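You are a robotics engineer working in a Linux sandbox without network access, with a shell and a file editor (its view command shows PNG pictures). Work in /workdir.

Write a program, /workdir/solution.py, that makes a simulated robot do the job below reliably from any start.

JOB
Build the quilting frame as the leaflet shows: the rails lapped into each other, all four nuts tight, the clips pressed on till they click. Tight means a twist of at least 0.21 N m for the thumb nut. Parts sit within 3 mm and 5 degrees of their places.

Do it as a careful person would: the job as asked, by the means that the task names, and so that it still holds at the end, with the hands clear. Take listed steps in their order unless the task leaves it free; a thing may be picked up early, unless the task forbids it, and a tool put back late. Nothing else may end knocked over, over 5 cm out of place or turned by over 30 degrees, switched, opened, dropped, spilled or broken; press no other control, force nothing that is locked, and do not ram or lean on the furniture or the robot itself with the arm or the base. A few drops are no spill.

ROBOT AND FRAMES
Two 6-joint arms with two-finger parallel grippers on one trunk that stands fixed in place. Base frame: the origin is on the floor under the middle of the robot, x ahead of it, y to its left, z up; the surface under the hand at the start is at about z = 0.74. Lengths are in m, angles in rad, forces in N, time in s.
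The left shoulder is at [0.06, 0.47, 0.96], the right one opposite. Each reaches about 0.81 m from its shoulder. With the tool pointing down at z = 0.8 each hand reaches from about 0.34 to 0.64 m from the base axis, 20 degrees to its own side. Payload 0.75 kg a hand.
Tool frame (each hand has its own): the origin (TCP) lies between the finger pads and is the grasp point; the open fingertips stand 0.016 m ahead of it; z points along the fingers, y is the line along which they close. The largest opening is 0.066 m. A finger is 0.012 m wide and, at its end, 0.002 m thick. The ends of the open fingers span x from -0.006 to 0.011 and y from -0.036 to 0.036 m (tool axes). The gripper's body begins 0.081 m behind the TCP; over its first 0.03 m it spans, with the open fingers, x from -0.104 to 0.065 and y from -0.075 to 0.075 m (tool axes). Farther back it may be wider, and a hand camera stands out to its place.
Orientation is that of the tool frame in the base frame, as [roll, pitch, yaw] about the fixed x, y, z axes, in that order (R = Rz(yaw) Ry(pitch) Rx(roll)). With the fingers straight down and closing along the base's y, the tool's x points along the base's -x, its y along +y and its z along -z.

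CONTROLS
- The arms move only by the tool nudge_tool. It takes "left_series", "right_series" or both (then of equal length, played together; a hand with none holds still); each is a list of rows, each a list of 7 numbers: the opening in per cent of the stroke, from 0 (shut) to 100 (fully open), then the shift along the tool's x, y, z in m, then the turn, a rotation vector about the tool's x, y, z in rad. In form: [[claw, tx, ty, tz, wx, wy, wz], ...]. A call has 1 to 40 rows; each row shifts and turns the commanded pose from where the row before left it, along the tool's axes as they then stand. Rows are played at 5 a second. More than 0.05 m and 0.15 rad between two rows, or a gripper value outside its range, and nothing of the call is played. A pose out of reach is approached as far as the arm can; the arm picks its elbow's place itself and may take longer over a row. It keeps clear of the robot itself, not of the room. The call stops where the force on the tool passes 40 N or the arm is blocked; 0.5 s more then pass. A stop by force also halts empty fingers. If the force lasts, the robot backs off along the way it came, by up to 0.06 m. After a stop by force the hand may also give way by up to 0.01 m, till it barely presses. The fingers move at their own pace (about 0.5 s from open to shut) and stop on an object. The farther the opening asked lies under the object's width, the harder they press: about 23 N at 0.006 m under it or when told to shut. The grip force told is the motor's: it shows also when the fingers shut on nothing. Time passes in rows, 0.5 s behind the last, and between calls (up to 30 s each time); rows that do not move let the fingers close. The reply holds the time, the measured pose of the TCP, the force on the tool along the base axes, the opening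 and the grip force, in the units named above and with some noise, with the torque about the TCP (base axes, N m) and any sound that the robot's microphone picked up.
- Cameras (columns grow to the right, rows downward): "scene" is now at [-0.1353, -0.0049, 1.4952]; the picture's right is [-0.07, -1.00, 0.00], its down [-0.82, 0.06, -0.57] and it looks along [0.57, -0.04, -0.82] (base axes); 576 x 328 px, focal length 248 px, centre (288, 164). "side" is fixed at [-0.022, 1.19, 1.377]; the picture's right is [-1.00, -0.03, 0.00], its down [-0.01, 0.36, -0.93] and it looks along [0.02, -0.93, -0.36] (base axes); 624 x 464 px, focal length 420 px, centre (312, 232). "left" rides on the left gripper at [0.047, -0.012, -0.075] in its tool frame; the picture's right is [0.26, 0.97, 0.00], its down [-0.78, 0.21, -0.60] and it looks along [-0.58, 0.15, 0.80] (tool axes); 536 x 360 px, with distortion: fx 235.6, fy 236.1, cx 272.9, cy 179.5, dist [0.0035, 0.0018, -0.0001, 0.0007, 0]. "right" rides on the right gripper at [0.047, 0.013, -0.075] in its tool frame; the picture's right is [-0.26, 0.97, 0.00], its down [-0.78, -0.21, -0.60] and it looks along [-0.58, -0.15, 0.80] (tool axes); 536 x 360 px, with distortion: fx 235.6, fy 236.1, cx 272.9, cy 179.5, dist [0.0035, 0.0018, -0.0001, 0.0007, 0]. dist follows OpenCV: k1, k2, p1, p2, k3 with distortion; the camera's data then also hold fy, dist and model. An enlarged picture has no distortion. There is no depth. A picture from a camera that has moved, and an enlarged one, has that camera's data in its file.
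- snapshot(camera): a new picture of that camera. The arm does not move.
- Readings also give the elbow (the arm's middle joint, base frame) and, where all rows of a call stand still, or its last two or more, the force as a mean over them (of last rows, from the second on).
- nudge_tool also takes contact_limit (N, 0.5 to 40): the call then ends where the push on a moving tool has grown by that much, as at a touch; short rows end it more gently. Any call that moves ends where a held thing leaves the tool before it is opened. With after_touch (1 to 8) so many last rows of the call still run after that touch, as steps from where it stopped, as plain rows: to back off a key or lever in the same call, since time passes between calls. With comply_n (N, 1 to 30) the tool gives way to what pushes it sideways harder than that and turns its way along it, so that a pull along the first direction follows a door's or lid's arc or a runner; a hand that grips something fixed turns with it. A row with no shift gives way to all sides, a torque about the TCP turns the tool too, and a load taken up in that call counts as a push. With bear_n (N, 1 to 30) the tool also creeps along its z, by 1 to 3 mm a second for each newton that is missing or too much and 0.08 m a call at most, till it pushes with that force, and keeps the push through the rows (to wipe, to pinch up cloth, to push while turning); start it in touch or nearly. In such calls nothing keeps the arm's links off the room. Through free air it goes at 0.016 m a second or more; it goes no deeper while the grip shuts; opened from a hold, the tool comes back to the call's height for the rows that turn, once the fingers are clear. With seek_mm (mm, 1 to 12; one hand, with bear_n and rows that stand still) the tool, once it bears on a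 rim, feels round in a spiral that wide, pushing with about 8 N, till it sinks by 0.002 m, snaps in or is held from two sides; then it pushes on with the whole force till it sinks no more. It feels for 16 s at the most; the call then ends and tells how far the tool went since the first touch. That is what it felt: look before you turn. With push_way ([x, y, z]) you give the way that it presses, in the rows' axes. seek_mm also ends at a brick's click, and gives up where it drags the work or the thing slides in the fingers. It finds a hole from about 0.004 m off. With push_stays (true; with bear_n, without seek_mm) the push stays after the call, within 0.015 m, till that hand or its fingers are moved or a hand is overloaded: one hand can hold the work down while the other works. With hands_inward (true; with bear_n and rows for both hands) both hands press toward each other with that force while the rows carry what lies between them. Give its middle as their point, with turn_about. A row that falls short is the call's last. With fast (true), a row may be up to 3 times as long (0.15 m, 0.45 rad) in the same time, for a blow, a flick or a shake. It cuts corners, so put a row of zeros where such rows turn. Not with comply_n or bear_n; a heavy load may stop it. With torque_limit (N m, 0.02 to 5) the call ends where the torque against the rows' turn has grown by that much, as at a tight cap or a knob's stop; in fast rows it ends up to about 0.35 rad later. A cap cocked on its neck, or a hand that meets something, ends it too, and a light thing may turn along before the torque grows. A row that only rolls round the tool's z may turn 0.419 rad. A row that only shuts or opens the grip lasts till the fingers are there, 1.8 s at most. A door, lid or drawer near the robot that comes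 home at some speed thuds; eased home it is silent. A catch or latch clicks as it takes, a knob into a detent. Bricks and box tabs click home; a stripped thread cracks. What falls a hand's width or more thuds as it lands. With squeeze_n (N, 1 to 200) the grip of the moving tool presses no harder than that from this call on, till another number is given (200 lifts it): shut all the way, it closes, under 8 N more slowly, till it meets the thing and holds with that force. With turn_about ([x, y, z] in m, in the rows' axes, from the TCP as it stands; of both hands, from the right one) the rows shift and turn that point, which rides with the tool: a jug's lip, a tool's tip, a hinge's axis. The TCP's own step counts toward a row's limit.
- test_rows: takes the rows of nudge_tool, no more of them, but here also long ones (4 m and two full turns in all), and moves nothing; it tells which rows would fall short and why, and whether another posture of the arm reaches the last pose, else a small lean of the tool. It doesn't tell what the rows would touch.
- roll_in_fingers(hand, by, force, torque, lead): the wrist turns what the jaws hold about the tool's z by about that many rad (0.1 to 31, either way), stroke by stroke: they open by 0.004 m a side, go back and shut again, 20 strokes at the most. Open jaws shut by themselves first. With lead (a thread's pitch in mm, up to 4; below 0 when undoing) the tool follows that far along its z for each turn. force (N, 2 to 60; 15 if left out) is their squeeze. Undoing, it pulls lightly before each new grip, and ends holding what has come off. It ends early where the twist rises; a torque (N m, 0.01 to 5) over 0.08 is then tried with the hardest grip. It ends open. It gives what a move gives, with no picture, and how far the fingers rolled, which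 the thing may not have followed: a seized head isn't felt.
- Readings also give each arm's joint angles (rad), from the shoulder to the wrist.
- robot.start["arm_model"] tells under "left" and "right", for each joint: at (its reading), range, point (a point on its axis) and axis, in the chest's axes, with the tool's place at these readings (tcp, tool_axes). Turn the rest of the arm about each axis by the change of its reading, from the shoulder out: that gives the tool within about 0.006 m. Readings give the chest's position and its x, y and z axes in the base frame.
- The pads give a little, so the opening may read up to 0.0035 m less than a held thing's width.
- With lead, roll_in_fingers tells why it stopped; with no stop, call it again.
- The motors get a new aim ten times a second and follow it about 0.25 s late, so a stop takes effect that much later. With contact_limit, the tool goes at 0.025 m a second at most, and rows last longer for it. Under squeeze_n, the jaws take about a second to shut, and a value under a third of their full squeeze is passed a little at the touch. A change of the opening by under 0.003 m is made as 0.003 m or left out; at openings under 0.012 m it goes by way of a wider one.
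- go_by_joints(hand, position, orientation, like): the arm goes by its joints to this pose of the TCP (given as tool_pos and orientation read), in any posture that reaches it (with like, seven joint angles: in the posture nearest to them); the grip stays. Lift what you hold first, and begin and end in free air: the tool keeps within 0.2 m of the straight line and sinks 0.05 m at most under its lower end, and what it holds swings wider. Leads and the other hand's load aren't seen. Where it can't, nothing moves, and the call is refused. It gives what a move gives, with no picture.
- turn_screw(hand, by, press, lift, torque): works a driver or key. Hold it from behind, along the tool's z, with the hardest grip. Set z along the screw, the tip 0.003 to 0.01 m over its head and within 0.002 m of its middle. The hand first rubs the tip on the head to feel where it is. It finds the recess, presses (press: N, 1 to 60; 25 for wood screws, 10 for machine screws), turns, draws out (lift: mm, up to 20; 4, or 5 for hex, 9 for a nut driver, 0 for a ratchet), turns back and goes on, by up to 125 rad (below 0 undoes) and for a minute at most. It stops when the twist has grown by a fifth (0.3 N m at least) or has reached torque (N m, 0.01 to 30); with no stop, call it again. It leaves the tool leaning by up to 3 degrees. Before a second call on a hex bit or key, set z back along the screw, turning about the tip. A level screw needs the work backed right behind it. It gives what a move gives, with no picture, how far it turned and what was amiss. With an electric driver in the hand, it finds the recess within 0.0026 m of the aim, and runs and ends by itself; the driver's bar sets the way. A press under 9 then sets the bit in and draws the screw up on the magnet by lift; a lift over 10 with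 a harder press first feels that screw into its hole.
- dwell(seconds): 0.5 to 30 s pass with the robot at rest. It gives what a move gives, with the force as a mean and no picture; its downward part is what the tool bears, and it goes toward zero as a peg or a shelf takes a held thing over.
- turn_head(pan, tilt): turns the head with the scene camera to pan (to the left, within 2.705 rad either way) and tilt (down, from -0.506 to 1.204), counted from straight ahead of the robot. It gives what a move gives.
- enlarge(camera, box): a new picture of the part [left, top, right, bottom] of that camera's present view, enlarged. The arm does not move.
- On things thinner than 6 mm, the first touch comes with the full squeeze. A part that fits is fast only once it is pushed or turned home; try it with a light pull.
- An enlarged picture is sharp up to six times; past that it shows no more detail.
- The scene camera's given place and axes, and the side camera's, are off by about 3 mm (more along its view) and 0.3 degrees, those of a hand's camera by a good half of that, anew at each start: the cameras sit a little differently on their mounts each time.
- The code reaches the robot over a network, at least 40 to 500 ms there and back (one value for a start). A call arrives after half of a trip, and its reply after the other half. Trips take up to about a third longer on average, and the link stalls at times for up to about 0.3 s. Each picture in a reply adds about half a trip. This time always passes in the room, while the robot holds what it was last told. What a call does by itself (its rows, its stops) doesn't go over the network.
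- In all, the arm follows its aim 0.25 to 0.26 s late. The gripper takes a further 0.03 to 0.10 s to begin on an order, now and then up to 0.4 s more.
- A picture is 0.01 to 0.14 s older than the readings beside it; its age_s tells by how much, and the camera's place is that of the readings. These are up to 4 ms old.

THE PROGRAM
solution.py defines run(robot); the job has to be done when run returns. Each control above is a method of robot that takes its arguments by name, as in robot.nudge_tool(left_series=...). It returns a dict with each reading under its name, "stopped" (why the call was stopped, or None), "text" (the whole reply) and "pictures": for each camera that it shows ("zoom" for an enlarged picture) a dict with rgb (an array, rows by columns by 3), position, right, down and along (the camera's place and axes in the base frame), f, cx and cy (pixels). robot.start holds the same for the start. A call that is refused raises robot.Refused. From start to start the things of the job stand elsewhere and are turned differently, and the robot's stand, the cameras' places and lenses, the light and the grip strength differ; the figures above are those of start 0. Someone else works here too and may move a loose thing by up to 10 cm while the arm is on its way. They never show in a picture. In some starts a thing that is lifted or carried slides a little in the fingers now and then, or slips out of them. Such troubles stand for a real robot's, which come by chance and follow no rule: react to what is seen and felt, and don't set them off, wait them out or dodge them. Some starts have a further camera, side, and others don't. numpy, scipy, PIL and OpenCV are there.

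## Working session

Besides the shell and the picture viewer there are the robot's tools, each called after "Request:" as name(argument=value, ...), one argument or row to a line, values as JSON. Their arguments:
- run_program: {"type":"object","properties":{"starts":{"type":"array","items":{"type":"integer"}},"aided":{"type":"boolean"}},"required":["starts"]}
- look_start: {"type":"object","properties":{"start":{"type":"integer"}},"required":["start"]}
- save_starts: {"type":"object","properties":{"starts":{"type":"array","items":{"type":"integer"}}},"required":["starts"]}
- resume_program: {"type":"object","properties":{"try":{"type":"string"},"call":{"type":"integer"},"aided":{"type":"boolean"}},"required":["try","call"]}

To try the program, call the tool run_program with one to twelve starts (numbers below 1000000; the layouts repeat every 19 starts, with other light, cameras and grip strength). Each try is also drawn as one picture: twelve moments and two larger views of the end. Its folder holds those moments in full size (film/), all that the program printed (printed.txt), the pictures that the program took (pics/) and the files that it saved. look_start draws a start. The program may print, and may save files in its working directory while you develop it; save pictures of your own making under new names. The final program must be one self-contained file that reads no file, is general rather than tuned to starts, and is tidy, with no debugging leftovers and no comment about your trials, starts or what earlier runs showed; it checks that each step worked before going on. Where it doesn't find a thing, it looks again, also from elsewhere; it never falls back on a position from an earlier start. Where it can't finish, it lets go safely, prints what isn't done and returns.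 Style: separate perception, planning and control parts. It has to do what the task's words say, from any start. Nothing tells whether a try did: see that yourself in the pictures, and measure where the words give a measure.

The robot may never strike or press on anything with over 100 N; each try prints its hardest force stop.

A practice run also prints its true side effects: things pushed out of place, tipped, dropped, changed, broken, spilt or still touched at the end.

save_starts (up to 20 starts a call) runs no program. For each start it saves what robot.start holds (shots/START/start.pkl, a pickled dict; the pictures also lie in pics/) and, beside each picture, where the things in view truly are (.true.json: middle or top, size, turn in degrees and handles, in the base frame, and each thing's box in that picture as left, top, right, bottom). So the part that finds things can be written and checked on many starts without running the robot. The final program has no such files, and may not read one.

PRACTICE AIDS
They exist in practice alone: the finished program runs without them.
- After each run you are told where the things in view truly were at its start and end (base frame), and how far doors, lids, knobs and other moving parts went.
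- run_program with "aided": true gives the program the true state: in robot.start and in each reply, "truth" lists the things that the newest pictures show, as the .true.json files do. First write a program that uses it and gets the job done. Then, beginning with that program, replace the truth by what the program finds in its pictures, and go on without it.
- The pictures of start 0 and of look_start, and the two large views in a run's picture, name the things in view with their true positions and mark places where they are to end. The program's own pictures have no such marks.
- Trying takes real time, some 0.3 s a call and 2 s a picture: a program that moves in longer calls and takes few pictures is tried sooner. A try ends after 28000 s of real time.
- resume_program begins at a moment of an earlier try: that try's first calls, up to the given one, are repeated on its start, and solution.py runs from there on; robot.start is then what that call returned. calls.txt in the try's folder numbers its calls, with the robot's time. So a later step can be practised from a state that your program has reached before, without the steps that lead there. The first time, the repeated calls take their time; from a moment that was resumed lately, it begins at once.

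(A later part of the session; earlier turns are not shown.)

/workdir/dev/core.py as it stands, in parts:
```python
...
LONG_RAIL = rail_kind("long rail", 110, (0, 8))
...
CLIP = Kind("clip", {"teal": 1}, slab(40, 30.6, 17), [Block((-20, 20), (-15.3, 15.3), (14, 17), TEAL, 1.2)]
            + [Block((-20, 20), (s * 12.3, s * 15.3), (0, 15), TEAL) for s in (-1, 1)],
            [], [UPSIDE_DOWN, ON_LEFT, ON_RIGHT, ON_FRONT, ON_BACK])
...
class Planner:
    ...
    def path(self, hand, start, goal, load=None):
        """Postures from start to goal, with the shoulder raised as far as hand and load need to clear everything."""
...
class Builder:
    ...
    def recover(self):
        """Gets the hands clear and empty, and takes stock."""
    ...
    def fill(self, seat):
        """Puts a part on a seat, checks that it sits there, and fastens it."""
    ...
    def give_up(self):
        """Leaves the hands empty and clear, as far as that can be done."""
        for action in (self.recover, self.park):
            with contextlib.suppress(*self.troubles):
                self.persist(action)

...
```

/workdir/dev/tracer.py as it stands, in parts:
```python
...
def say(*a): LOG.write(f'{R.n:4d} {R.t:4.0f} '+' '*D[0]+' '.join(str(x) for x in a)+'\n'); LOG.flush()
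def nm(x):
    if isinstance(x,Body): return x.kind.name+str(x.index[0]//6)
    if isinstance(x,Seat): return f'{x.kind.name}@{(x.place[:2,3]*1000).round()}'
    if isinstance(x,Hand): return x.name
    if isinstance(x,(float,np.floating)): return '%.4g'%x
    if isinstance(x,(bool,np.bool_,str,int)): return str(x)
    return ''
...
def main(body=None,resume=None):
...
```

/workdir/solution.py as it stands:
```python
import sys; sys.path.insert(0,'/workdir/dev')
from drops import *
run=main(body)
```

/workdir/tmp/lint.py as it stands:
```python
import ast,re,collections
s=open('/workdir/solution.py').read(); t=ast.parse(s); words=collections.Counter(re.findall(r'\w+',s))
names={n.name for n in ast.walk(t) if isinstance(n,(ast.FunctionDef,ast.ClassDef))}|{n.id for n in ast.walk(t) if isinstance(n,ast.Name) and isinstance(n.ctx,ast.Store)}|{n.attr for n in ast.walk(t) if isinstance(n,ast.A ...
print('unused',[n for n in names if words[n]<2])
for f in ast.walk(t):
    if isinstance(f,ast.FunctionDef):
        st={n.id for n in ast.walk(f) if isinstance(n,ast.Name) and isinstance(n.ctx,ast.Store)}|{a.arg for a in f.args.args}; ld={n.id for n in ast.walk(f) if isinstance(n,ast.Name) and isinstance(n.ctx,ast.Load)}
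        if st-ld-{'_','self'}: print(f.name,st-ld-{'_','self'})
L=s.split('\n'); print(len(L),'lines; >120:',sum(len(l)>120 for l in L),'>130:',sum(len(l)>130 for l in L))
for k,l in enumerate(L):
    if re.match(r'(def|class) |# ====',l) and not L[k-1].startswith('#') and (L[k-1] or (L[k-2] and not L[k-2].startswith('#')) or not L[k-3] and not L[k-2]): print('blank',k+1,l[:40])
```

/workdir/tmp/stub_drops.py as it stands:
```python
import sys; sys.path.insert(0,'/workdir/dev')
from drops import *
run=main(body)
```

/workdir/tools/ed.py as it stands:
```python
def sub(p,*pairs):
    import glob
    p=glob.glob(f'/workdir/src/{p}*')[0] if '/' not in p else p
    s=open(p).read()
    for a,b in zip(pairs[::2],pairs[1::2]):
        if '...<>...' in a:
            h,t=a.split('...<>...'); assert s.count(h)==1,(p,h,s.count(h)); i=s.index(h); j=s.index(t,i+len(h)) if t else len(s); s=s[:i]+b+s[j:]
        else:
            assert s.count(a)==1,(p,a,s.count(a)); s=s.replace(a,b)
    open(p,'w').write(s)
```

```bash
cd /workdir && cat dev/drops.py dev/tracer.py; cat tmp/smoke.py | head -60; cat build.py
```

```text
"""practice: let parts fall on purpose on their way, to exercise the recovery; no nut is tightened"""
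from tracer import *
import tracer
def body(B,R):
    n=int(os.getcwd().split('start')[-1]); rng=np.random.default_rng(n)
    todo=[[LEG,LONG_RAIL,WASHER,CLIP],[LONG_RAIL,SHORT_RAIL,NUT,CLIP],[LEG,SHORT_RAIL,NUT,CLIP],[SHORT_RAIL,WASHER,NUT,CLIP]][n%4]
    travel=Builder.travel
    def tr(s,T):
        b,arm=s.held,s.arm
        if b and b.kind in todo and (rng.random()<.5 or not s.scene.loose(b.kind)):
            todo.remove(b.kind); arm.restart(); P=s.planner.path(arm.hand,arm.aim,arm.hand.posture(T),b)
            k=int(rng.integers(1,min(13,len(P)) if rng.random()<.6 else len(P))); arm.follow(P[:k])
            tracer.say('DROP',nm(b),k,len(P),b.middle()*1e3); arm.grip(arm.hand.width+.008); arm.grip(0); s.expect(True)
        travel(s,T)
    Builder.travel=tr
    def t(s,seat): pass
    Builder.tighten=t
    B.persist(B.get_bearings); B.persist(B.bring_base_near,heading(B.base.pose()[:3,0])); bad=[]
    for step in B.steps:
        for seat in sorted(step,key=B.planner.ease):
            t0=R.t
            for a in range(6):
                try:
                    if a or B.held: B.recover()
                    B.fill(seat); break
                except B.troubles as e:
                    tracer.say('CAUGHT',e)
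                    if R.t-t0>450: break
            if not seat.done:
                bad.append(nm(seat)); tracer.say('FAILED',nm(seat))
                if seat.kind in (LEG,LONG_RAIL,SHORT_RAIL) or len(bad)>1: B.give_up(); print('GAVE UP',bad); return
                with contextlib.suppress(Trouble): B.recover()
                break
    B.park(); print('BUILT',bad); tracer.say('BUILT',bad)
"""dev harness: text trace, overlays, checkpoints for resume"""
import os,sys,json,glob,resource
from dbg import *
from core import *
import core
np.set_printoptions(precision=1,suppress=True,linewidth=250)
class Tap(Spy):
    n=0; t=0; last=None
    def __getattr__(s,name):
        f=getattr(s._r,name)
        def g(**kw):
            r=f(**kw); s.n+=1; s.truth=r.get('truth') or s.truth; s.t=r.get('time_s',s.t)
            if name in('nudge_tool','roll_in_fingers'):
                s.last=r; e=[l for l in extra(r) if l.strip() and 'so far' not in l]; h='left' if 'left_series' in kw or kw.get('hand')=='left' else 'right'
                CALLS.write(f"{s.n} {s.t:.0f} {h[0]} rows{len(kw.get(h+'_series',[]))} { {k:v for k,v in kw.items() if 'series' not in k} or ''} p{r[h+'_tool_pos']} F{r[h+'_force']} T{r[h+'_torque']} w{r[h+'_grip_width']} g{r[h+'_gripper_force']} {e or ''}\n"); CALLS.flush()
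                if e: say('!',[l[:75] for l in e],r[h+'_force'])
            return r
        return g
D=[0]; R=None; B=None
def say(*a): LOG.write(f'{R.n:4d} {R.t:4.0f} '+' '*D[0]+' '.join(str(x) for x in a)+'\n'); LOG.flush()
def nm(x):
    if isinstance(x,Body): return x.kind.name+str(x.index[0]//6)
    if isinstance(x,Seat): return f'{x.kind.name}@{(x.place[:2,3]*1000).round()}'
    if isinstance(x,Hand): return x.name
    if isinstance(x,(float,np.floating)): return '%.4g'%x
    if isinstance(x,(bool,np.bool_,str,int)): return str(x)
    return ''
def spy(cls,name,after=None,before=True):
    f=getattr(cls,name,None)
    if f is None: return
    def g(s,*a,**k):
        if before: say(name,*map(nm,a),safe(before,s,*a) if callable(before) else '')
        D[0]+=1
        try: r=f(s,*a,**k)
        except Exception as e:
            if not hasattr(e,'told'): e.told=1; say('TROUBLE',e if isinstance(e,Trouble) else traceback.format_exc(limit=-4))
            raise
        finally: D[0]-=1
        if after: say(name+':',safe(after,s,r,*a))
        return r
    setattr(cls,name,g)
def truth(b):
    l=[t for t in R.truth or [] if KINDS.get(t['name']) is b.kind]
    if not l: return ''
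    t=min(l,key=lambda t:size(t['centre']-b.middle()))
    return '' if size(t['centre']-b.middle())>.03 else f"true-belief {(apply(true_pose(t),b.kind.middle)-b.middle())*1000} z{t['foot_top_z'][0]} tilt{t['tilt']} yaw{t['yaw']}"
def brief(ev,only=None): return ' '.join('%s%d'%(b.kind.name[:2],min(9,ev.found[b]/ev.sought[b]*10)) for b in ev.sought)
def keep(view): safe(lambda:cv2.imwrite(f'ov/{R.n:04d}{view.owner.name[0]}.jpg',overlay(view,1)[...,::-1]))
def safe(f,*a):
    try: return f(*a)
    except Exception as e: return f'LOGBUG {e!r}'
def hook():
    tilt=lambda T:int(round(np.arctan2(-T[2,0],-T[2,2])/DEG))
    for n in 'survey look_round draw_base_near set_down bring_over put_on recover tighten hunt press_home wiggle fetch rescue hand_over put_aside'.split(): spy(Builder,n)
    spy(Builder,'examine',lambda s,r,b:f'{b.middle()*1000} up {b.pose()[2,:3]} {truth(b)}')
    spy(Scene,'reconsider',lambda s,r,b,w,c:f'{r} up {b.pose()[2,:3]}',False)
    spy(Scene,'find_among',lambda s,r,b,*a:f'{r} {FA} {FA.clear() or ""}',False)
    FA=[]; fa=Scene.fit_all
    def fit_all(s,views):
        r=fa(s,views); f=sys._getframe(1)
        if f.f_code.co_name=='find_among': FA.append(round(float(r.share(f.f_locals['body'])),2))
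        return r
    Scene.fit_all=fit_all
    spy(Builder,'approach',None,lambda s,b,h:f'{s.arm.name} tilt {tilt(h)} at {b.middle()*1000} up {b.pose()[:3,2]*57}')
    spy(Builder,'pick',lambda s,r,b,hand,h,*a:f'in hand {difference(b.local()@pose(b.kind.middle),inverse(h)@pose(b.kind.middle))*[1e3,1e3,1e3,57,57,57]}',False)
    of=Builder.offsets; seen=[0]
    def offsets(s,seat):
        r=of(s,seat)
        if seen[0]!=R.n: seen[0]=R.n; say('offsets',(r*1000).ravel(),'F',s.arm.reply[s.arm.name+'_force'] if s.arm else '')
        return r
    Builder.offsets=offsets
    spy(Builder,'inspect',lambda s,r,seat,rise:f'{r} {(apply(seat.body.local(),seat.kind.middle)-apply(seat.place,seat.kind.middle))*1e3} {truth(seat.body)}',False); spy(Builder,'twist',lambda s,r,b,arc:f'{r:.2f} {TW} arc {len(arc)} z {b.local()[2,3]*1e3-101:.1f} {truth(b)} {TW.clear() or ""}',False)
    TW=[]; tw=Arm.twist; Arm.twist=lambda s,p:(TW.append(round(float(tw(s,p)),2)),tw(s,p))[1]
    spy(Arm,'press',lambda s,r,*a:f'{r} F {s.reply[s.name+"_force"]}',False)
    spy(Arm,'settle',lambda s,r,*a:'%.2f'%(r*1e3),False)
    spy(Scene,'survey',lambda s,r,*a:f'known {len(s.known())} base {s.base.middle()*1000} {heading(s.base.pose()[:3,0])/DEG:.1f} fallen {[nm(b) for b in s.known() if b.pose()[2,2]<.8]}',False)
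    tr=Scene.track
    def track(s,view,watched):
        P=[b.local()@pose(b.kind.middle) for b in watched]; r=tr(s,view,watched); keep(view)
        say('look',brief(r),*[f'| {nm(b)} {difference(b.local()@pose(b.kind.middle),p)*[1e3,1e3,1e3,57,57,57]}' for b,p in zip(watched,P)]); return r
    Scene.track=track; ft=Scene.fit
    def fit(s,view,bodies=None):
        P=B.held and B.held.local(); r=ft(s,view,bodies)
        if sys._getframe(1).f_code.co_name not in('track','confirm','refine') and not FA: keep(view); say('fit',view.owner.name,brief(r),difference(B.held.local(),P)*[1e3,1e3,1e3,57,57,57] if B.held in r.sought else '')
        return r
    Scene.fit=fit
    for n in('fill','tighten','recover','examine','inspect'):
        if not hasattr(Builder,n): continue
        def cp(s,*a,f=getattr(Builder,n),n=n):
            open(f'cp/{R.n}.pkl','wb').write(dumps(s)); n=='fill' and say('==',n,*map(nm,a),'rss',rss()); r=f(s,*a)
            return r
        setattr(Builder,n,cp)
def main(body=None,resume=None):
    def run(robot):
        global R,B,LOG,CALLS
        for d in('ov','cp'): os.makedirs(d,exist_ok=True)
        R=Tap(robot); LOG=open('trace.txt','w'); CALLS=open('moves.txt','w'); hook()
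        try:
            if resume:
                R.n=resume[1]; B=loads(open(f'/workdir/runs/{resume[0]}/cp/{resume[1]}.pkl','rb').read(),R)
                new=leaflet()
                for a,b in zip(sum(new,[]),sum(B.steps,[])): a.body,a.done,a.place=b.body,b.done,b.place
                B.steps=new; B.troubles=(Trouble,robot.Refused,ValueError,IndexError,cv2.error)
            else: B=Builder(R)
            try: body(B,R) if body else (B.build(),print(B.report()),say('BUILT'))
            except B.troubles as t: say('GIVE UP',t); B.give_up(); print(B.report())
        except Exception: print(traceback.format_exc(limit=-3)); say(traceback.format_exc())
        open(f'cp/{R.n}.pkl','wb').write(dumps(B)); say('END cpu',int(time.process_time()),'rss',resource.getrusage(0).ru_maxrss//1000)
    return run
"""runs solution.py against a fake robot: the pictures are old ones and every fit is taken as perfect; finds typos only"""
import sys,os,pickle,glob,shutil; sys.path[:0]=['/workdir/dev','/workdir/tmp','/workdir']
import numpy as np
from plan import scene,lay as lay_down
import core; from core import *
n=int(sys.argv[1]); luck=float(sys.argv[2]) if len(sys.argv)>2 else 0; lay=int(sys.argv[3]) if len(sys.argv)>3 else 0
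D=pickle.load(open(glob.glob(f'/workdir/runs/01[69]_start{lay}/log.pkl')[0],'rb')); S0=scene(lay)[0]; rng=np.random.default_rng(n)
d=f'/tmp/smoke_start{n}'; shutil.rmtree(d,ignore_errors=True); os.makedirs(d); os.chdir(d)
def frames():
    f=sys._getframe(1)
    while f: yield f; f=f.f_back
def local(fn,name): return next((f.f_locals[name] for f in frames() if f.f_code.co_name==fn and name in f.f_locals),None)
class Fake:
    class Refused(Exception): pass
    def __init__(s):
        s.start=D['start']; s.r={k:v for k,v in s.start.items() if k not in('pictures','truth')}; s.r['stopped']=None; s.r['text']=''
        s.H={h:Hand(Belief(),h,s.start) for h in('left','right')}; s.cmd={h:H.kinematics.forward(H.q) for h,H in s.H.items()}; s.T=dict(s.cmd); s.t=0; s.shut=dict(left=0,right=0)
    def reply(s,**k):
        for h,H in s.H.items():
            s.T[h]=H.kinematics.forward(H.kinematics.solve(s.cmd[h])-(local('play','arm').lag(local('play','arm').aim) if 0 else 0)); T=moved(s.T[h],-H.bias)
            s.r[h+'_tool_pos']=T[:3,3].round(5).tolist(); s.r[h+'_orientation']=Rotation.from_matrix(T[:3,:3]).as_euler('xyz').tolist()
            tw=local('twist','twists'); s.r[h+'_torque']=[0,0,.05*len(tw) if tw else .2*(rng.random()<.4)*(local('twist','poses') is None)]; s.r[h+'_force']=[0,0,0]
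        s.t+=.3; return dict(s.r,time_s=s.t,text='heard: snap' if local('press','idle') is not None and rng.random()<.3 else '',**k)
    def nudge_tool(s,**k):
        for h in s.H:
            for row in k.get(h+'_series',[]):
                assert size(row[1:4])<=.05 and size(row[4:])<=.15 and 0<=row[0]<=100.0,row
                s.cmd[h]=s.cmd[h]@moved(pose(),np.array(row[1:])); s.t+=.2; b=local('close_on','body')
                if row[0]: s.r[h+'_grip_width']=row[0]*.00066
                elif not s.shut[h]: s.r[h+'_grip_width']=span(b.kind,local('close_on','hold'))-MM if b else 0
                s.shut[h]=not row[0]
        return s.reply()
    def go_by_joints(s,hand,position,orientation,like): s.cmd[hand]=pose(position,Rotation.from_euler('xyz',orientation).as_matrix()); return s.reply()
    def turn_head(s,**k): return s.reply()
    def snapshot(s,camera,name=None):
        p=dict(s.start['pictures'][camera])
        if camera in s.H: T=s.T[camera]@s.H[camera].mount; p.update(position=T[:3,3],right=T[:3,0],down=T[:3,1],along=T[:3,2])
        return s.reply(pictures={name or camera:p})
    def enlarge(s,camera,box): return s.snapshot(camera,'zoom')
Arm.lag=lambda s,q:np.zeros(6)
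fv=core.fit_view
def fit_view(belief,view,bodies,*a,**k):
    if k: r=fv(belief,view,bodies,**k); print("fingers",list(r.found.values()),list(r.sought.values())); return r
    if rng.random()<.1: x=belief.save(); fv(belief,view,bodies,*a); belief.restore(x); view.locate()
    belief.P*=.5; e=Evidence()
    for b in bodies: e.sought[b]=20.; e.found[b]=19.*(hash((id(view),id(b),view.eye[0]))%1000>=luck*1000)
    return e
core.fit_view=fit_view
def furniture(s,o):
    s.table,s.trays,s.easel=S0.table,S0.trays,S0.easel
    for a,b in zip([s.base,*s.parts],[S0.base,*S0.parts]): a.put(b.pose(),doubt(1,1))
Scene.find_furniture=furniture; se=Scene.search
def search(s,views,fallen=True):
    s.base.known=True
    for a,b in zip(s.parts,S0.parts):
        if not a.known and rng.random()<.6: lay_down(s,a,a.kind.resting(b.pose()[:3,3],rng.uniform(0,6)*(a.kind.extent[0]<.1),a.kind.rests[rng.integers(len(a.kind.rests))*(a.kind.extent[0]<.1)])); a.doubtful=True
Scene.search=search; rc=Scene.reconsider
def reconsider(s,b,*v): T=b.pose(); rc(s,b,*v); b.put(T,doubt(1,1)); return True
Scene.reconsider=reconsider; of=Builder.offsets
Builder.offsets=lambda s,seat:of(s,seat)+Z*.008*(rng.random()<10*luck)
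import glob,sys
src='\n\n\n'.join(open(f).read().strip('\n') for f in sorted(glob.glob('/workdir/src/*.py')))+'\n'
open('/workdir/dev/core.py','w').write(src)
if 'final' in sys.argv: open('/workdir/solution.py','w').write(src)
```

```bash
cd /workdir && cp solution.py tmp/stub_drops.py && python3 build.py final && python3 tmp/lint.py; awk 'length>120{print FILENAME": "FNR}' src/*.py; cp tmp/stub_drops.py solution.py; tail -n +60 tmp/smoke.py; cat tmp/r2.py
```

```text
unused ['run']
2428 lines; >120: 1 >130: 0
src/50_plan.py: 206
Builder.offsets=lambda s,seat:of(s,seat)+Z*.008*(rng.random()<10*luck)
import solution; (solution if hasattr(solution,'Tap') else core).run(Fake())
if os.path.exists('trace.txt'): os.system('grep LOGBUG trace.txt | head -3; grep -A12 "TROUBLE Traceback" trace.txt | head -14; grep -o "TROUBLE.*" trace.txt | sort | uniq -c; tail -1 trace.txt')
import sys; sys.path.insert(0,'/workdir/tools')
from off import *
for a,kind in (('380:485',LONG_RAIL),('389:441',LONG_RAIL),('397:390',LONG_RAIL),('392:1236',CLIP),('392:1236',WASHER),('395:1354',CLIP),('398:1228',CLIP)):
    run,n=a.split(':'); B=cp('035_start'+run,max(k for k in (int(f.split('/')[-1][:-4]) for f in glob.glob(f'/workdir/runs/035_start{run}/cp/*')) if k<=int(n))); P=B.planner
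    b=min(B.scene.loose(kind),key=lambda b:size(b.middle()-B.base.middle())); t=time.time()
    try:
        hand,hold,sl=P.any_hold(b); T=b.pose()@hold@sl
        print(a,kind.name,hand.name,'tip',apply(hold,Z*.016)*1e3,'slant',difference(sl,pose())[3:]/DEG,'z',T[:3,2],'cost',P.handling(hand,T[None],b,span(kind,hold),.04),'%.0fs'%(time.time()-t))
        hand.q=hand.posture(T); hand.width=span(kind,hold); b.put(b.pose(),doubt(1,1),hand); print('   out',[((W-hand.pose())[:3,3]*1e3).round() for W in P.way_out(hand,b)])
        if kind.long and b.local()[2,2]>.3:
            o=[h for h in B.arms if h is not hand][0]; t=time.time(); pl,h2=P.meeting(b,o); print('   meet',pl[:3,3],'rail',pl[:3,0],'A',(pl@inverse(b.local()))[:3,2],hand.posture(pl@inverse(b.local())),'B',(pl@h2)[:3,2],o.posture(pl@h2),o.posture(pl@h2@pose(-Z*.085)),'%.0fs'%(time.time()-t))
    except Trouble as e: print(a,e,b.middle())
print(hand.kinematics.__dict__.get('limits'),[h.posture(P.lookout(h)) for h in B.arms])
```

```bash
cd /workdir && cat src/60_arm.py; cat tools/dr.sh tools/sg.sh
```

```text
# ======================================================================================
# Control
# ======================================================================================

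class Arm:
    """Moves one hand, making up for the sag and the friction of its joints."""

    STROKE = 0.066

    def __init__(self, robot, hand):
        self.robot, self.hand, self.name, self.kinematics = robot, hand, hand.name, hand.kinematics
        self.aim, self.lead, self.trim = hand.q, np.zeros(6), np.zeros(6)
        self.command, self.opening, self.reply = self.kinematics.forward(hand.q), self.STROKE, robot.start
        self.clicked = False

    def read(self, reply):
        self.reply = reply
        self.hand.read(reply)
        self.clicked |= bool(re.search("heard:.*(snap|click)", reply["text"]))

    def empty(self):
        return self.hand.width < 0.004

    def felt(self, reading):
        return np.array(self.reply[f"{self.name}_{reading}"])

    def lag(self, q):
        """By how much the command has to lead a posture, given which way each joint moved last."""
        weight = 0.03 * size((self.kinematics.forward(q)[:3, 3] - self.kinematics.shoulder)[:2])
        friction = np.array([0.0025, min(weight, 0.017), 0.006, 0.002, 0.002, 0.002])
        return np.array([0, 0.002 - weight, -0.013, 0, 0, 0]) + self.lead * friction + self.trim

    def affirm(self):
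        """Gives the robot the commanded pose outright, as the errors of rows add up."""
        with contextlib.suppress(self.robot.Refused):
            self.hand.read(self.robot.go_by_joints(
                hand=self.name, position=self.command[:3, 3].tolist(), like=self.felt("joint angles").tolist(),
                orientation=Rotation.from_matrix(self.command[:3, :3]).as_euler("xyz").tolist()))

    def restart(self):
        """Commands the pose that the hand has, so that it presses on nothing."""
        self.aim, self.trim = self.hand.q, np.zeros(6)
        self.command = self.kinematics.forward(self.aim + self.lag(self.aim))
        self.affirm()

    def rows(self, poses):
        """The rows that command these poses."""
        rows = []
        for T in poses:
            step, start = difference(T, self.command), self.command
            count = 1 + int(max(size(step[:3]) / 0.048, size(step[3:]) / 0.145))
            for k in range(count):
                between = moved(start, step * (k + 1) / count)
                row = difference(inverse(self.command) @ between, pose())
                rows.append([100 * self.opening / self.STROKE, *row.tolist()])
                self.command = between
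        return rows

    def leading(self, postures):
        """The poses to command for the arm to pass through these postures."""
        poses = []
        for q in postures:
            lead, self.lead = self.lead, np.clip(self.lead + (q - self.aim) / 0.001, -1, 1)
            if not poses and np.abs(self.lead - lead)[1:3].max() > 1:
                poses.append(self.kinematics.forward(self.aim + self.lag(self.aim)))
            poses.append(self.kinematics.forward(q + self.lag(q)))
            self.aim = q
        return poses

    def straight(self, T, step):
        """The postures on the straight way to a true pose."""
        start = self.kinematics.forward(self.aim)
        way = difference(self.kinematics.forward(self.hand.posture(T)), start)
        count = 1 + int(max(size(way[:3]) / step, size(way[3:]) / 0.12))
        return [self.kinematics.solve(moved(start, way * (k + 1) / count)) for k in range(count)]

    def follow(self, postures, **options):
        if self.kinematics.slack(np.array(postures)).min() < min(-0.09, self.kinematics.slack(self.aim) - 0.05):
            raise Trouble("the way leads past a joint's end")
        return play({self: self.rows(self.leading(postures))}, **options)

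    def line(self, T, step=0.006):
        return self.follow(self.straight(T, step))

    def expect(self, arrived):
        if not arrived:
            raise Trouble("the arm was stopped: " + self.reply["stopped"])

    def settle(self, T, points, tolerance, tries=8):
        """Brings points of the tool to where they lie with the tool at T; gives the greatest miss."""
        for k in range(tries + 1):
            miss = np.linalg.norm((apply(T, points) - apply(self.hand.pose(), points)) * [1, 1, 0.5], axis=-1).max()
            if k == tries or miss < tolerance * (1 + 0.1 * k):
                return miss
            self.aim, self.trim = self.hand.q, self.trim + 0.5 * (self.aim - self.hand.q)
            if np.abs(self.trim).max() > 0.03:
                self.restart()
            self.expect(self.line(T))

    def seek(self):
        """Feels round for the way down."""
        down = (-self.hand.pose()[2, :3]).tolist()
        if play({self: self.rows([self.command] * 2)}, bear_n=6, seek_mm=6, push_way=down):
            self.restart()

    def press(self, T, force):
        """Presses straight down ever harder, keeping the tool over a pose, up to a force or a click; then lets up."""
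        idle = self.felt("force")
        for _ in range(30):
            step = 0.6 * difference(T, self.hand.pose())
            if self.clicked or self.felt("force")[2] > force or step[2] > 0.003:
                break
            step[:3] = *(step[:3] + 0.25 * MM * (self.felt("force") - idle))[:2], -0.0025
            if not play({self: self.rows([moved(self.command, step)])}):
                break
        self.restart()

    def twist(self, point):
        """The torque on the tool about the upright through a point."""
        return (self.felt("torque") + np.cross(self.hand.pose()[:3, 3] - point, self.felt("force")))[2]

    def grip(self, opening):
        self.opening = opening
        play({self: self.rows([self.command] * 2)})
        return self.hand.width


def play(series, **options):
    """Plays the rows of one arm or both; tells whether all were played."""
    length = max(map(len, series.values()))
    series = {arm: [[rows[0][0], 0, 0, 0, 0, 0, 0]] * (length - len(rows)) + rows for arm, rows in series.items()}
    for k in range(0, length, 40):
        reply = first(list(series)).robot.nudge_tool(
            **{arm.name + "_series": rows[k:k + 40] for arm, rows in series.items()}, **options)
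        for arm in series:
            arm.read(reply)
        if reply["stopped"]:
            for arm in series:
                arm.restart()
            return False
    return True
#!/bin/bash
# drops and troubles of a run from call $2 to $3
awk -v a=${2:-0} -v b=${3:-99999} '$1>=a && $1<=b' /workdir/runs/$1/trace.txt | grep "DROP\|CAUGHT\|FAILED\|examine:\| ! \|${MORE:-zzzz}" | grep -v "CAUGHT the .* has left\|heard: snap\|heard: thud'\]" | sed -E 's/true-belief/d/; s/ yaw.*//; s/(-?[0-9]{2,})\.[0-9]?/\1/g; s/-?0\. /0 /g' | awk '{$2="";$1=$1};1' | cut -c1-${W:-135} | uniq -f1
#!/bin/bash
W=${W:-170} /workdir/tools/seg.sh $1 $2 $3 | grep -v " fit \| settle\| survey $\| recover\| fetch " | sed -E "s/ (${DROP:-th|wa|cl|le})[0-9]\b//g; s/-?0\.[0-4]? /0 /g"
```

```bash
cd /workdir && grep -n "def rails" -A4 src/4*.py; grep -n "self.small\|self.long" src/2*.py; cat > /tmp/e.py <<'E'
import sys; sys.path.insert(0,'/workdir/tools')
from ed import sub
sub('50_','''            liberties = random.uniform(-1, 1, (200, 4))
            along, up, rolls, spins = (liberties * [0.06 * kind.long, 0.45 * kind.extent.min(), 0.45, 0.35 * kind.small]).T
''','''            liberties = random.uniform(-1, 1, (200, 4))
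            along, up, rolls, spins = (liberties * limits).T
''','''        for hand in self.hands * 8:
''','''        limits = [0.06 * kind.long, 0.45 * kind.extent.min(), 0.45, 0.35 * kind.small]
        for hand in self.hands * 8:
''')
E
python3 /tmp/e.py; python3 build.py; (time timeout 550 python3 tmp/smoke.py 1 0.02) 2>&1 | tail -22
```

```text
src/42_world.py:24:    def rails(self):
src/42_world.py-25-        return self.mounted(LONG_RAIL, SHORT_RAIL)
src/42_world.py-26-
src/42_world.py-27-    def things(self):
src/42_world.py-28-        return [*self.known(), *self.trays, self.platform, self.easel]
125:        self.height, self.small, self.long = self.extent[2], self.extent.max() < 0.05, self.extent[0] > 0.1
154:        if self.long:
      1 TROUBLE the clip has left the fingers
      1 TROUBLE the clip has swung in the fingers
      1 TROUBLE the clip isn't seen where it should be
      1 TROUBLE the leg has swung in the fingers
      1 TROUBLE the long rail has left the fingers
      1 TROUBLE the short rail has left the fingers
      1 TROUBLE the thumb nut has left the fingers
1356 1705 END cpu 154 rss 213
fingers [np.float64(25.4558441227157)] [np.float64(25.4558441227157)]
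fingers [np.float64(25.4558441227157)] [np.float64(25.4558441227157)]
fingers [np.float64(25.4558441227157)] [np.float64(25.4558441227157)]
fingers [np.float64(5.6568542494923815)] [np.float64(25.4558441227157)]
fingers [np.float64(5.6568542494923815)] [np.float64(25.4558441227157)]
fingers [np.float64(5.6568542494923815)] [np.float64(25.4558441227157)]
BUILT []

real	1m58.928s
user	2m33.394s
sys	0m1.353s
```

```bash
cd /workdir && cat > /tmp/e.py <<'E'
import sys; sys.path.insert(0,'/workdir/tools')
from ed import sub
sub('50_','fenced_in = body.kind.small and','fenced_in = rails and body.kind.small and')
E
python3 /tmp/e.py; python3 build.py; for r in 380 389 397 392 395 398 396; do echo $r $(ls runs/035_start$r/cp | sed 's/.pkl//' | sort -n | tail -22 | tr '\n' ' '); done; for a in "380 400 500" "389 380 450" "397 330 400"; do set -- $a; echo "== $1"; tools/dr.sh 035_start$1 $2 $3; done
cat > dev/resc.py <<'E'
"""practice: resume at a checkpoint and finish the present step"""
from tracer import *
import tracer
AT={380:485,389:441,397:390,392:1236,395:1354,398:1228,396:1040}
def body(B,R):
    kind=LONG_RAIL if N in (380,389,397) else CLIP
    for seat in [s for st in B.steps for s in st if s.kind is kind and not s.done]:
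        for a in range(6):
            try:
                B.recover(); B.fill(seat); break
            except B.troubles as e: tracer.say('CAUGHT',e)
        print(nm(seat),seat.done)
        if not seat.done: break
    B.give_up()
N=int(os.getcwd().split('start')[-1])
run=main(body,resume=(f'035_start{N}',AT[N]))
E
printf "import sys; sys.path.insert(0,'/workdir/dev')\nfrom resc import *\n" > solution.py
```

```text
380 138 148 159 168 230 234 264 268 304 308 353 357 425 429 449 460 473 485 491 497 503 509
389 116 125 140 149 203 207 241 245 277 281 313 317 338 348 425 429 441 447 453 459 465 471
397 108 139 143 176 180 212 216 251 255 277 288 300 374 378 390 396 402 408 414 420
392 814 829 839 870 874 907 911 948 952 988 992 1012 1025 1114 1156 1224 1234 1240 1246 1252 1258 1264
395 982 1017 1021 1049 1053 1069 1081 1126 1130 1163 1167 1211 1230 1240 1297 1342 1353 1359 1365 1371 1377 1383
398 850 854 885 889 904 916 962 966 1001 1005 1048 1069 1080 1143 1186 1197 1203 1209 1215 1228 1237 1243
396 715 749 753 797 801 830 834 870 874 915 919 979 1023 1042 1053 1057 1087 1093 1099 1105 1111 1121
== 380
447  DROP long rail2 8 16 [520 44 913 ]
473  examine: [524 57 747 ] up [0 0 1.] d [ 0.1 -1.6 2. ] z0.74 tilt0
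473  CAUGHT no long rail can be brought to its place
== 389
429  CAUGHT no long rail can be brought to its place
== 397
378  CAUGHT no long rail can be brought to its place
```

```bash
cd /workdir && sed -i 's/392:1236,395:1354,398:1228,396:1040/392:1234,395:1353,398:1228,396:1042/' dev/resc.py && cat solution.py && W=120 tools/dr.sh 035_start396 1000 1090
```

```text
import sys; sys.path.insert(0,'/workdir/dev')
from resc import *
1040  DROP clip10 25 28 [410 -84 881]
1073  examine: [356 50 767] up [ 0 0.1 -1. ]
1087  CAUGHT the clip isn't seen where it should be
```

Request:
resume_program(
  try="035_start397",
  call=390,
  aided=true,
)

```text
start 397: the program ran to its end; ended at 950 s after 130 calls; force stops 0; side effects: none; picture: runs/036_start397/film.png
truly, at the start (base frame, m): frame base middle [0.466, -0.075, 0.797], turned -169.0 degrees; long rail middle [0.435, 0.162, 0.757], turned 6.0 degrees; short rail middle [0.424, 0.27, 0.757], turned 6.0 degrees; long rail middle [0.429, 0.216, 0.757], turned 6.0 degrees; short rail middle [0.364, 0.319, 0.757], turned -166.0 degrees; turned leg middle [0.562, -0.269, 0.778], turned -90.0 degrees; washer middle [0.412, -0.269, 0.757], turned -90.0 degrees; turned leg middle [0.543, -0.312, 0.778], turned -69.0 degrees; washer middle [0.412, -0.323, 0.757], turned -90.0 degrees; turned leg middle [0.54, -0.369, 0.778], turned -61.0 degrees; washer middle [0.412, -0.377, 0.757], turned -90.0 degrees; turned leg middle [0.562, -0.431, 0.778], turned -90.0 degrees; washer middle [0.412, -0.431, 0.757], turned -90.0 degrees; thumb nut middle [0.487, -0.269, 0.756], turned -90.0 degrees; quilt clip middle [0.337, -0.269, 0.756], turned 0.0 degrees; thumb nut middle [0.487, -0.323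, 0.756], turned -90.0 degrees
truly, at the end (base frame, m): frame base middle [0.371, -0.067, 0.797], turned -175.0 degrees; long rail middle [0.378, -0.142, 0.829], turned -175.0 degrees; short rail middle [0.424, 0.27, 0.757], turned 6.0 degrees; long rail middle [0.364, 0.007, 0.829], turned -175.0 degrees; short rail middle [0.364, 0.319, 0.757], turned -166.0 degrees; turned leg middle [0.474, 0.017, 0.79], turned -92.0 degrees; washer middle [0.413, -0.269, 0.757], turned -90.0 degrees; turned leg middle [0.254, -0.003, 0.79], turned -4.0 degrees; washer middle [0.413, -0.323, 0.757], turned -90.0 degrees; turned leg middle [0.487, -0.132, 0.79], turned -33.0 degrees; washer middle [0.413, -0.377, 0.757], turned -90.0 degrees; turned leg middle [0.269, -0.153, 0.79], turned -59.0 degrees; thumb nut middle [0.488, -0.269, 0.756], turned -90.0 degrees; quilt clip middle [0.338, -0.269, 0.756], turned 0.0 degrees; thumb nut middle [0.488, -0.323, 0.756], turned -90.0 degrees; quilt clip middle [0.338, -0.323, 0.756], turned 0.0 degrees
long rail@[ 0. 75.] True
```

```bash
cd /workdir; MORE="rescue\|hand_over\|put_aside\|pick:" tools/dr.sh 036_start397
```

```text
396  rescue long rail2
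410  pick: in hand [ 0.7 0.2 -1.1 0 -0.1 -0.8]
410  hand_over
431  put_aside
441  CAUGHT no long rail can be brought to its place
464  examine: [ 469 -535 748 ] up [ 0 0 1.] d [1. 0.3 1. ] z0.74 tilt0
478  pick: in hand [-0.7 0 0.2 0.7 0.3 0.2]
```

Request:
resume_program(
  try="035_start389",
  call=441,
  aided=true,
)

```text
start 389: the program ran to its end; ended at 1062 s after 107 calls; force stops 0; side effects: none; picture: runs/037_start389/film.png
truly, at the start (base frame, m): frame base middle [0.452, -0.075, 0.797], turned -4.0 degrees; long rail middle [0.43, 0.123, 0.757], turned -14.0 degrees; short rail middle [0.455, 0.228, 0.757], turned -14.0 degrees; long rail middle [0.468, 0.174, 0.757], turned 163.0 degrees; short rail middle [0.468, 0.281, 0.757], turned -14.0 degrees; turned leg middle [0.536, -0.298, 0.778], turned -125.0 degrees; washer middle [0.413, -0.319, 0.757], turned -90.0 degrees; turned leg middle [0.563, -0.373, 0.778], turned -90.0 degrees; washer middle [0.413, -0.373, 0.757], turned -90.0 degrees; turned leg middle [0.563, -0.427, 0.778], turned -90.0 degrees; washer middle [0.413, -0.427, 0.757], turned -90.0 degrees; turned leg middle [0.563, -0.481, 0.778], turned -90.0 degrees; washer middle [0.413, -0.481, 0.757], turned -90.0 degrees; thumb nut middle [0.488, -0.319, 0.756], turned -90.0 degrees; quilt clip middle [0.338, -0.319, 0.756], turned 0.0 degrees; thumb nut middle [0.488, -0.373, 0.756], turned -90.0 degrees
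truly, at the end (base frame, m): frame base middle [0.365, -0.057, 0.797], turned 3.0 degrees; long rail middle [0.368, -0.133, 0.829], turned -177.0 degrees; short rail middle [0.456, 0.228, 0.757], turned -14.0 degrees; long rail middle [0.361, 0.018, 0.829], turned -177.0 degrees; short rail middle [0.468, 0.281, 0.757], turned -14.0 degrees; turned leg middle [0.259, -0.138, 0.79], turned -79.0 degrees; turned leg middle [0.471, 0.023, 0.79], turned -125.0 degrees; turned leg middle [0.478, -0.126, 0.79], turned -47.0 degrees; turned leg middle [0.251, 0.012, 0.79], turned -17.0 degrees; thumb nut middle [0.487, -0.319, 0.756], turned -90.0 degrees; quilt clip middle [0.337, -0.319, 0.756], turned 0.0 degrees; thumb nut middle [0.487, -0.373, 0.756], turned -90.0 degrees; quilt clip middle [0.351, -0.372, 0.756], turned 28.0 degrees; thumb nut middle [0.505, -0.445, 0.756], turned 149.0 degrees; quilt clip middle [0.337, -0.427, 0.756], turned 0.0 degrees; thumb nut middle [0.486, -0.507, 0.756], turned -74.0 degrees
long rail@[ 0. 75.] True
```

```bash
cd /workdir; MORE="rescue\|hand_over\|put_aside\|pick:" tools/dr.sh 037_start389; tools/dr.sh 035_start389 0 441
```

```text
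447  rescue long rail1
463  pick: in hand [ 1. 3.8 -1.4 -0.9 0.7 -1.9]
463  put_aside
475  CAUGHT no long rail can be brought to its place
498  examine: [625 363 747] up [0 0 1.] d [0.9 1. 1.6] z0.74 tilt0
511  pick: in hand [0 -0.1 -1.2 0.4 -0.4 -0.3]
116  CAUGHT the leg isn't seen where it should be
137  examine: [ 537 -299 777] up [ 0 0 1.] d [-1.3 1.2 0.3] z0.748 tilt0
140  CAUGHT the leg isn't seen where it should be
161  examine: [ 563 -374 778] up [ 0 0 1.] d [-0.7 1.3 -0.1] z0.748 tilt0
198  ! ['the right tool went since the first touch: [-0.0003, 0.0011, -0.0731]'] [-0.5, 1.4, 1.3]
336  DROP long rail1 11 25 [458 87 921]
360  examine: [456 72 753] up [0 0.6 -0.8] d [ 0 -0.3 -0.8] z0.738 tilt139
429  CAUGHT no long rail can be brought to its place
```

View /workdir/runs/037_start389/film.png

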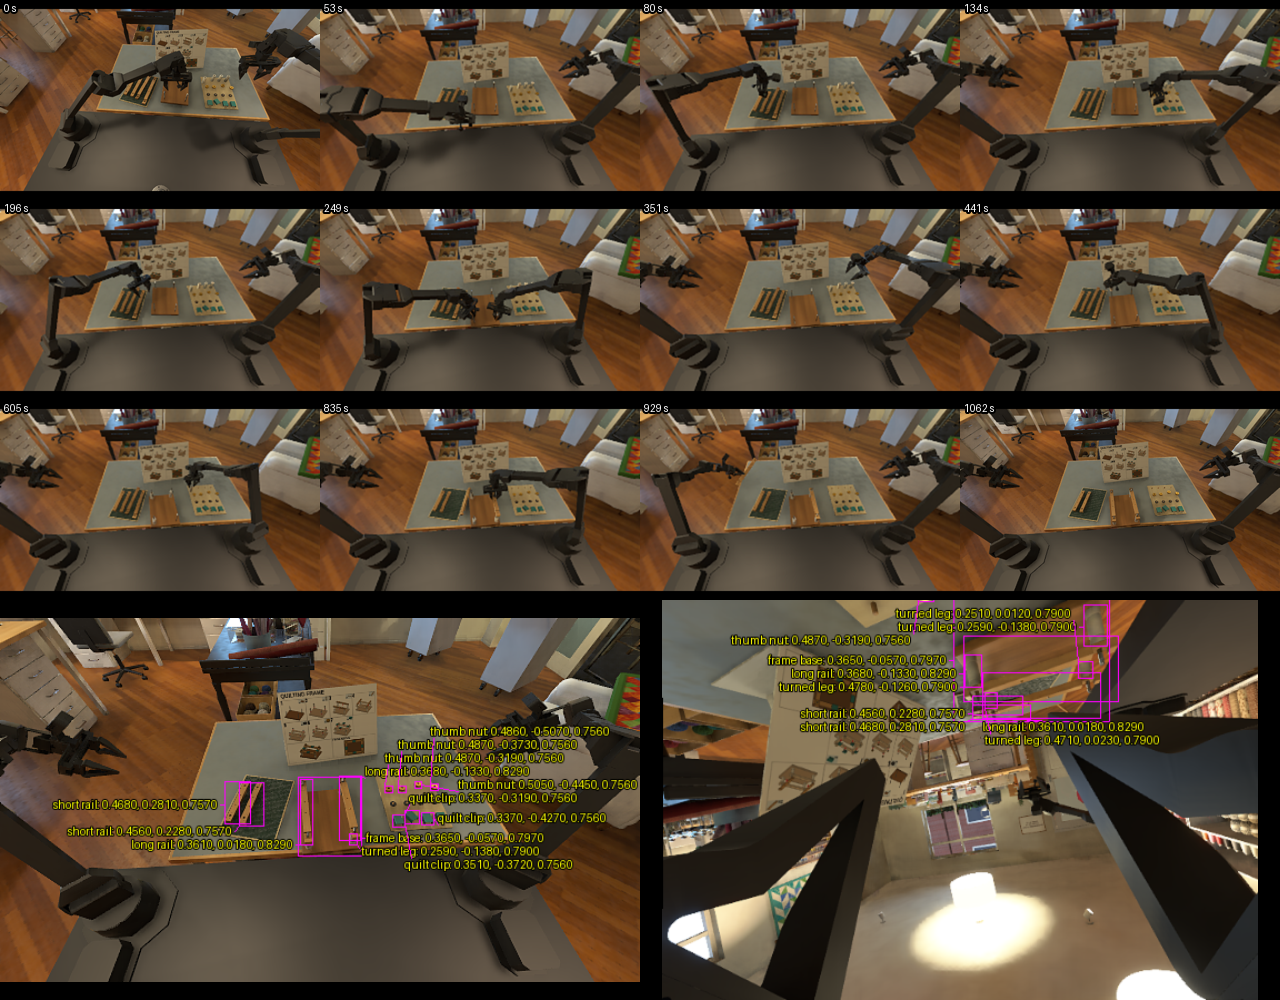

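Request:
resume_program(
  try="035_start380",
  call=485,
  aided=true,
)

```text
start 380: the program ran to its end; ended at 998 s after 111 calls; force stops 0; side effects: none; picture: runs/038_start380/film.png
truly, at the start (base frame, m): frame base middle [0.5, -0.099, 0.797], turned -17.0 degrees; long rail middle [0.536, 0.098, 0.757], turned 4.0 degrees; short rail middle [0.528, 0.206, 0.757], turned 4.0 degrees; long rail middle [0.532, 0.152, 0.757], turned 4.0 degrees; short rail middle [0.524, 0.26, 0.757], turned 4.0 degrees; turned leg middle [0.594, -0.307, 0.778], turned 92.0 degrees; washer middle [0.463, -0.319, 0.757], turned -90.0 degrees; turned leg middle [0.6, -0.36, 0.778], turned 92.0 degrees; washer middle [0.463, -0.373, 0.757], turned -90.0 degrees; turned leg middle [0.628, -0.423, 0.778], turned 120.0 degrees; washer middle [0.463, -0.427, 0.757], turned -90.0 degrees; turned leg middle [0.587, -0.504, 0.778], turned 117.0 degrees; washer middle [0.463, -0.481, 0.757], turned -90.0 degrees; thumb nut middle [0.517, -0.318, 0.756], turned -76.0 degrees; quilt clip middle [0.369, -0.292, 0.756], turned 112.0 degrees; thumb nut middle [0.538, -0.373, 0.756], turned -90.0 degrees
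truly, at the end (base frame, m): frame base middle [0.42, -0.104, 0.797], turned -7.0 degrees; long rail middle [0.428, -0.028, 0.829], turned -7.0 degrees; short rail middle [0.528, 0.207, 0.757], turned 4.0 degrees; long rail middle [0.411, -0.177, 0.829], turned -6.0 degrees; short rail middle [0.524, 0.261, 0.757], turned 4.0 degrees; turned leg middle [0.537, -0.042, 0.79], turned 136.0 degrees; turned leg middle [0.52, -0.191, 0.79], turned 100.0 degrees; turned leg middle [0.302, -0.165, 0.79], turned 107.0 degrees; turned leg middle [0.319, -0.017, 0.79], turned 175.0 degrees; thumb nut middle [0.517, -0.318, 0.756], turned -76.0 degrees; quilt clip middle [0.369, -0.292, 0.756], turned 112.0 degrees; thumb nut middle [0.538, -0.373, 0.756], turned -90.0 degrees; quilt clip middle [0.388, -0.373, 0.756], turned 0.0 degrees; thumb nut middle [0.538, -0.427, 0.756], turned -90.0 degrees; quilt clip middle [0.388, -0.427, 0.756], turned 0.0 degrees; thumb nut middle [0.538, -0.481, 0.756], turned -90.0 degrees
long rail@[ 0. 75.] True
```

Request:
resume_program(
  try="035_start396",
  call=1042,
  aided=true,
)

```text
start 396: the program ran to its end; ended at 2003 s after 222 calls; force stops 0; side effects: none; picture: runs/039_start396/film.png
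truly, at the start (base frame, m): frame base middle [0.491, 0.046, 0.797], turned 17.0 degrees; long rail middle [0.538, 0.234, 0.757], turned -3.0 degrees; short rail middle [0.542, 0.342, 0.757], turned -3.0 degrees; long rail middle [0.54, 0.288, 0.757], turned -3.0 degrees; short rail middle [0.477, 0.404, 0.757], turned 173.0 degrees; turned leg middle [0.591, -0.149, 0.778], turned -7.0 degrees; washer middle [0.462, -0.169, 0.757], turned -90.0 degrees; turned leg middle [0.612, -0.223, 0.778], turned -90.0 degrees; washer middle [0.462, -0.223, 0.757], turned -90.0 degrees; turned leg middle [0.636, -0.299, 0.778], turned -81.0 degrees; washer middle [0.462, -0.277, 0.757], turned -90.0 degrees; turned leg middle [0.591, -0.334, 0.778], turned -105.0 degrees; washer middle [0.462, -0.331, 0.757], turned -90.0 degrees; thumb nut middle [0.542, -0.157, 0.756], turned -170.0 degrees; quilt clip middle [0.365, -0.165, 0.756], turned 146.0 degrees; thumb nut middle [0.537, -0.223, 0.756], turned -90.0 degrees
truly, at the end (base frame, m): frame base middle [0.532, 0.304, 0.805], turned 25.0 degrees; long rail middle [0.501, 0.372, 0.837], turned 25.0 degrees; short rail middle [0.433, 0.257, 0.837], turned -65.0 degrees; long rail middle [0.565, 0.236, 0.837], turned -155.0 degrees; short rail middle [0.632, 0.35, 0.837], turned -65.0 degrees; turned leg middle [0.465, 0.19, 0.798], turned -26.0 degrees; washer middle [0.626, 0.074, 0.742], turned 70.0 degrees; turned leg middle [0.6, 0.418, 0.798], turned -12.0 degrees; washer middle [0.664, 0.283, 0.846], turned -69.0 degrees; turned leg middle [0.664, 0.283, 0.798], turned -30.0 degrees; washer middle [0.417, 0.293, 0.779], turned 104.0 degrees; turned leg middle [0.401, 0.325, 0.798], turned -44.0 degrees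; thumb nut middle [0.677, 0.069, 0.748], turned -36.0 degrees; quilt clip middle [0.501, 0.372, 0.839], turned 25.0 degrees; thumb nut middle [0.663, 0.283, 0.864], turned -83.0 degrees; quilt clip middle [0.433, 0.257, 0.838], turned 115.0 degrees
clip@[  0. -75.] True
clip@[-110.    0.] True
```

```bash
cd /workdir; MORE="rescue\|hand_over\|put_aside\|pick:\|survey:\|approach\|set_down" W=150 tools/dr.sh 039_start396 | head -50; cat tools/ovw.py | head -20
```

```text
1053  survey: known 20 base [402 -13 749] 6.1 fallen ['leg7']
1073  examine: [356 50 767] up [ 0 0.1 -1. ]
1073  approach clip10 left tilt -180 at [356 50 767] up [ -0.4 -3.7 -56]
1089  CAUGHT the clip isn't seen where it should be
1094  ! ['stopped in row 11 (left hand): the arm was blocked (hand on something outsi'] [-2.1, 7.1, -1.5]
1095  CAUGHT the arm was stopped: stopped in row 11 (left hand): the arm was blocked (hand on something outside); the commanded pose is now the measur
1100  ! ['heard: thud, thud, thud, thud', 'stopped in row 20 (left hand): the held thing left the tool; the commanded '] [-0.6, -0.4, -0.5]
1111  survey: known 21 base [532 310 753] 25 fallen ['leg7']
1123  examine: [524 244 774] up [0 0 1.]
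1123  approach clip10 left tilt 28 at [524 244 774] up [-0.7 0.9 57 ]
1141  pick: in hand [-0.4 -0.2 1.3 0.3 1. 0.7]
1187  survey: known 21 base [530 308 755] 25 fallen ['leg7']
1187  approach clip9 right tilt 0 at [ 387 -219 756] up [ 0.3 0.4 57 ]
1201  pick: in hand [ 0.3 0 -0.2 0.6 -0.7 0.1]
1201  set_down
1214  approach clip9 left tilt 10 at [351 -22 747 ] up [ 0 -0.6 57 ]
1230  pick: in hand [-0.8 0 -0.1 -0.2 -0.4 0.4]
1264  survey: known 21 base [530 308 755] 25 fallen ['leg7']
"""head overviews at the ends of surveys: ovw.py RUN:n ... -> tmp/a.png"""
import sys; sys.path.insert(0,'/workdir/tools')
from off import *
ims=[]
for a in sys.argv[1:]:
    run,n=a.split(':'); run=run.replace('_','_start'); n=[int(l.split()[0]) for l in open(f'/workdir/runs/{run}/trace.txt') if 'survey:' in l and int(l.split()[0])>=int(n)][0]
    B=cp(run,n); P=pics(run); o=Overview([view(B,pic(P[k]),'scene') for k in range(n-5,n+1)]); c,r=o.cell(B.base.middle()+X*.06).astype(int)
    im=cv2.resize(o.rgb.astype(np.uint8),None,fx=2,fy=2)
    for b in B.scene.loose(): cv2.polylines(im,[cv2.convexHull((2*o.cell(apply(b.pose(),b.kind.corners))).astype(np.int32))],True,(255,0,0),1)
    ims.append(cv2.getRectSubPix(im,(520,440),(2.*c+60,2.*r)))
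while len(ims)%3: ims.append(0*ims[0])
cv2.imwrite('/workdir/tmp/a.png',np.vstack([np.hstack(ims[k:k+3]) for k in range(0,len(ims),3)])[...,::-1])
```

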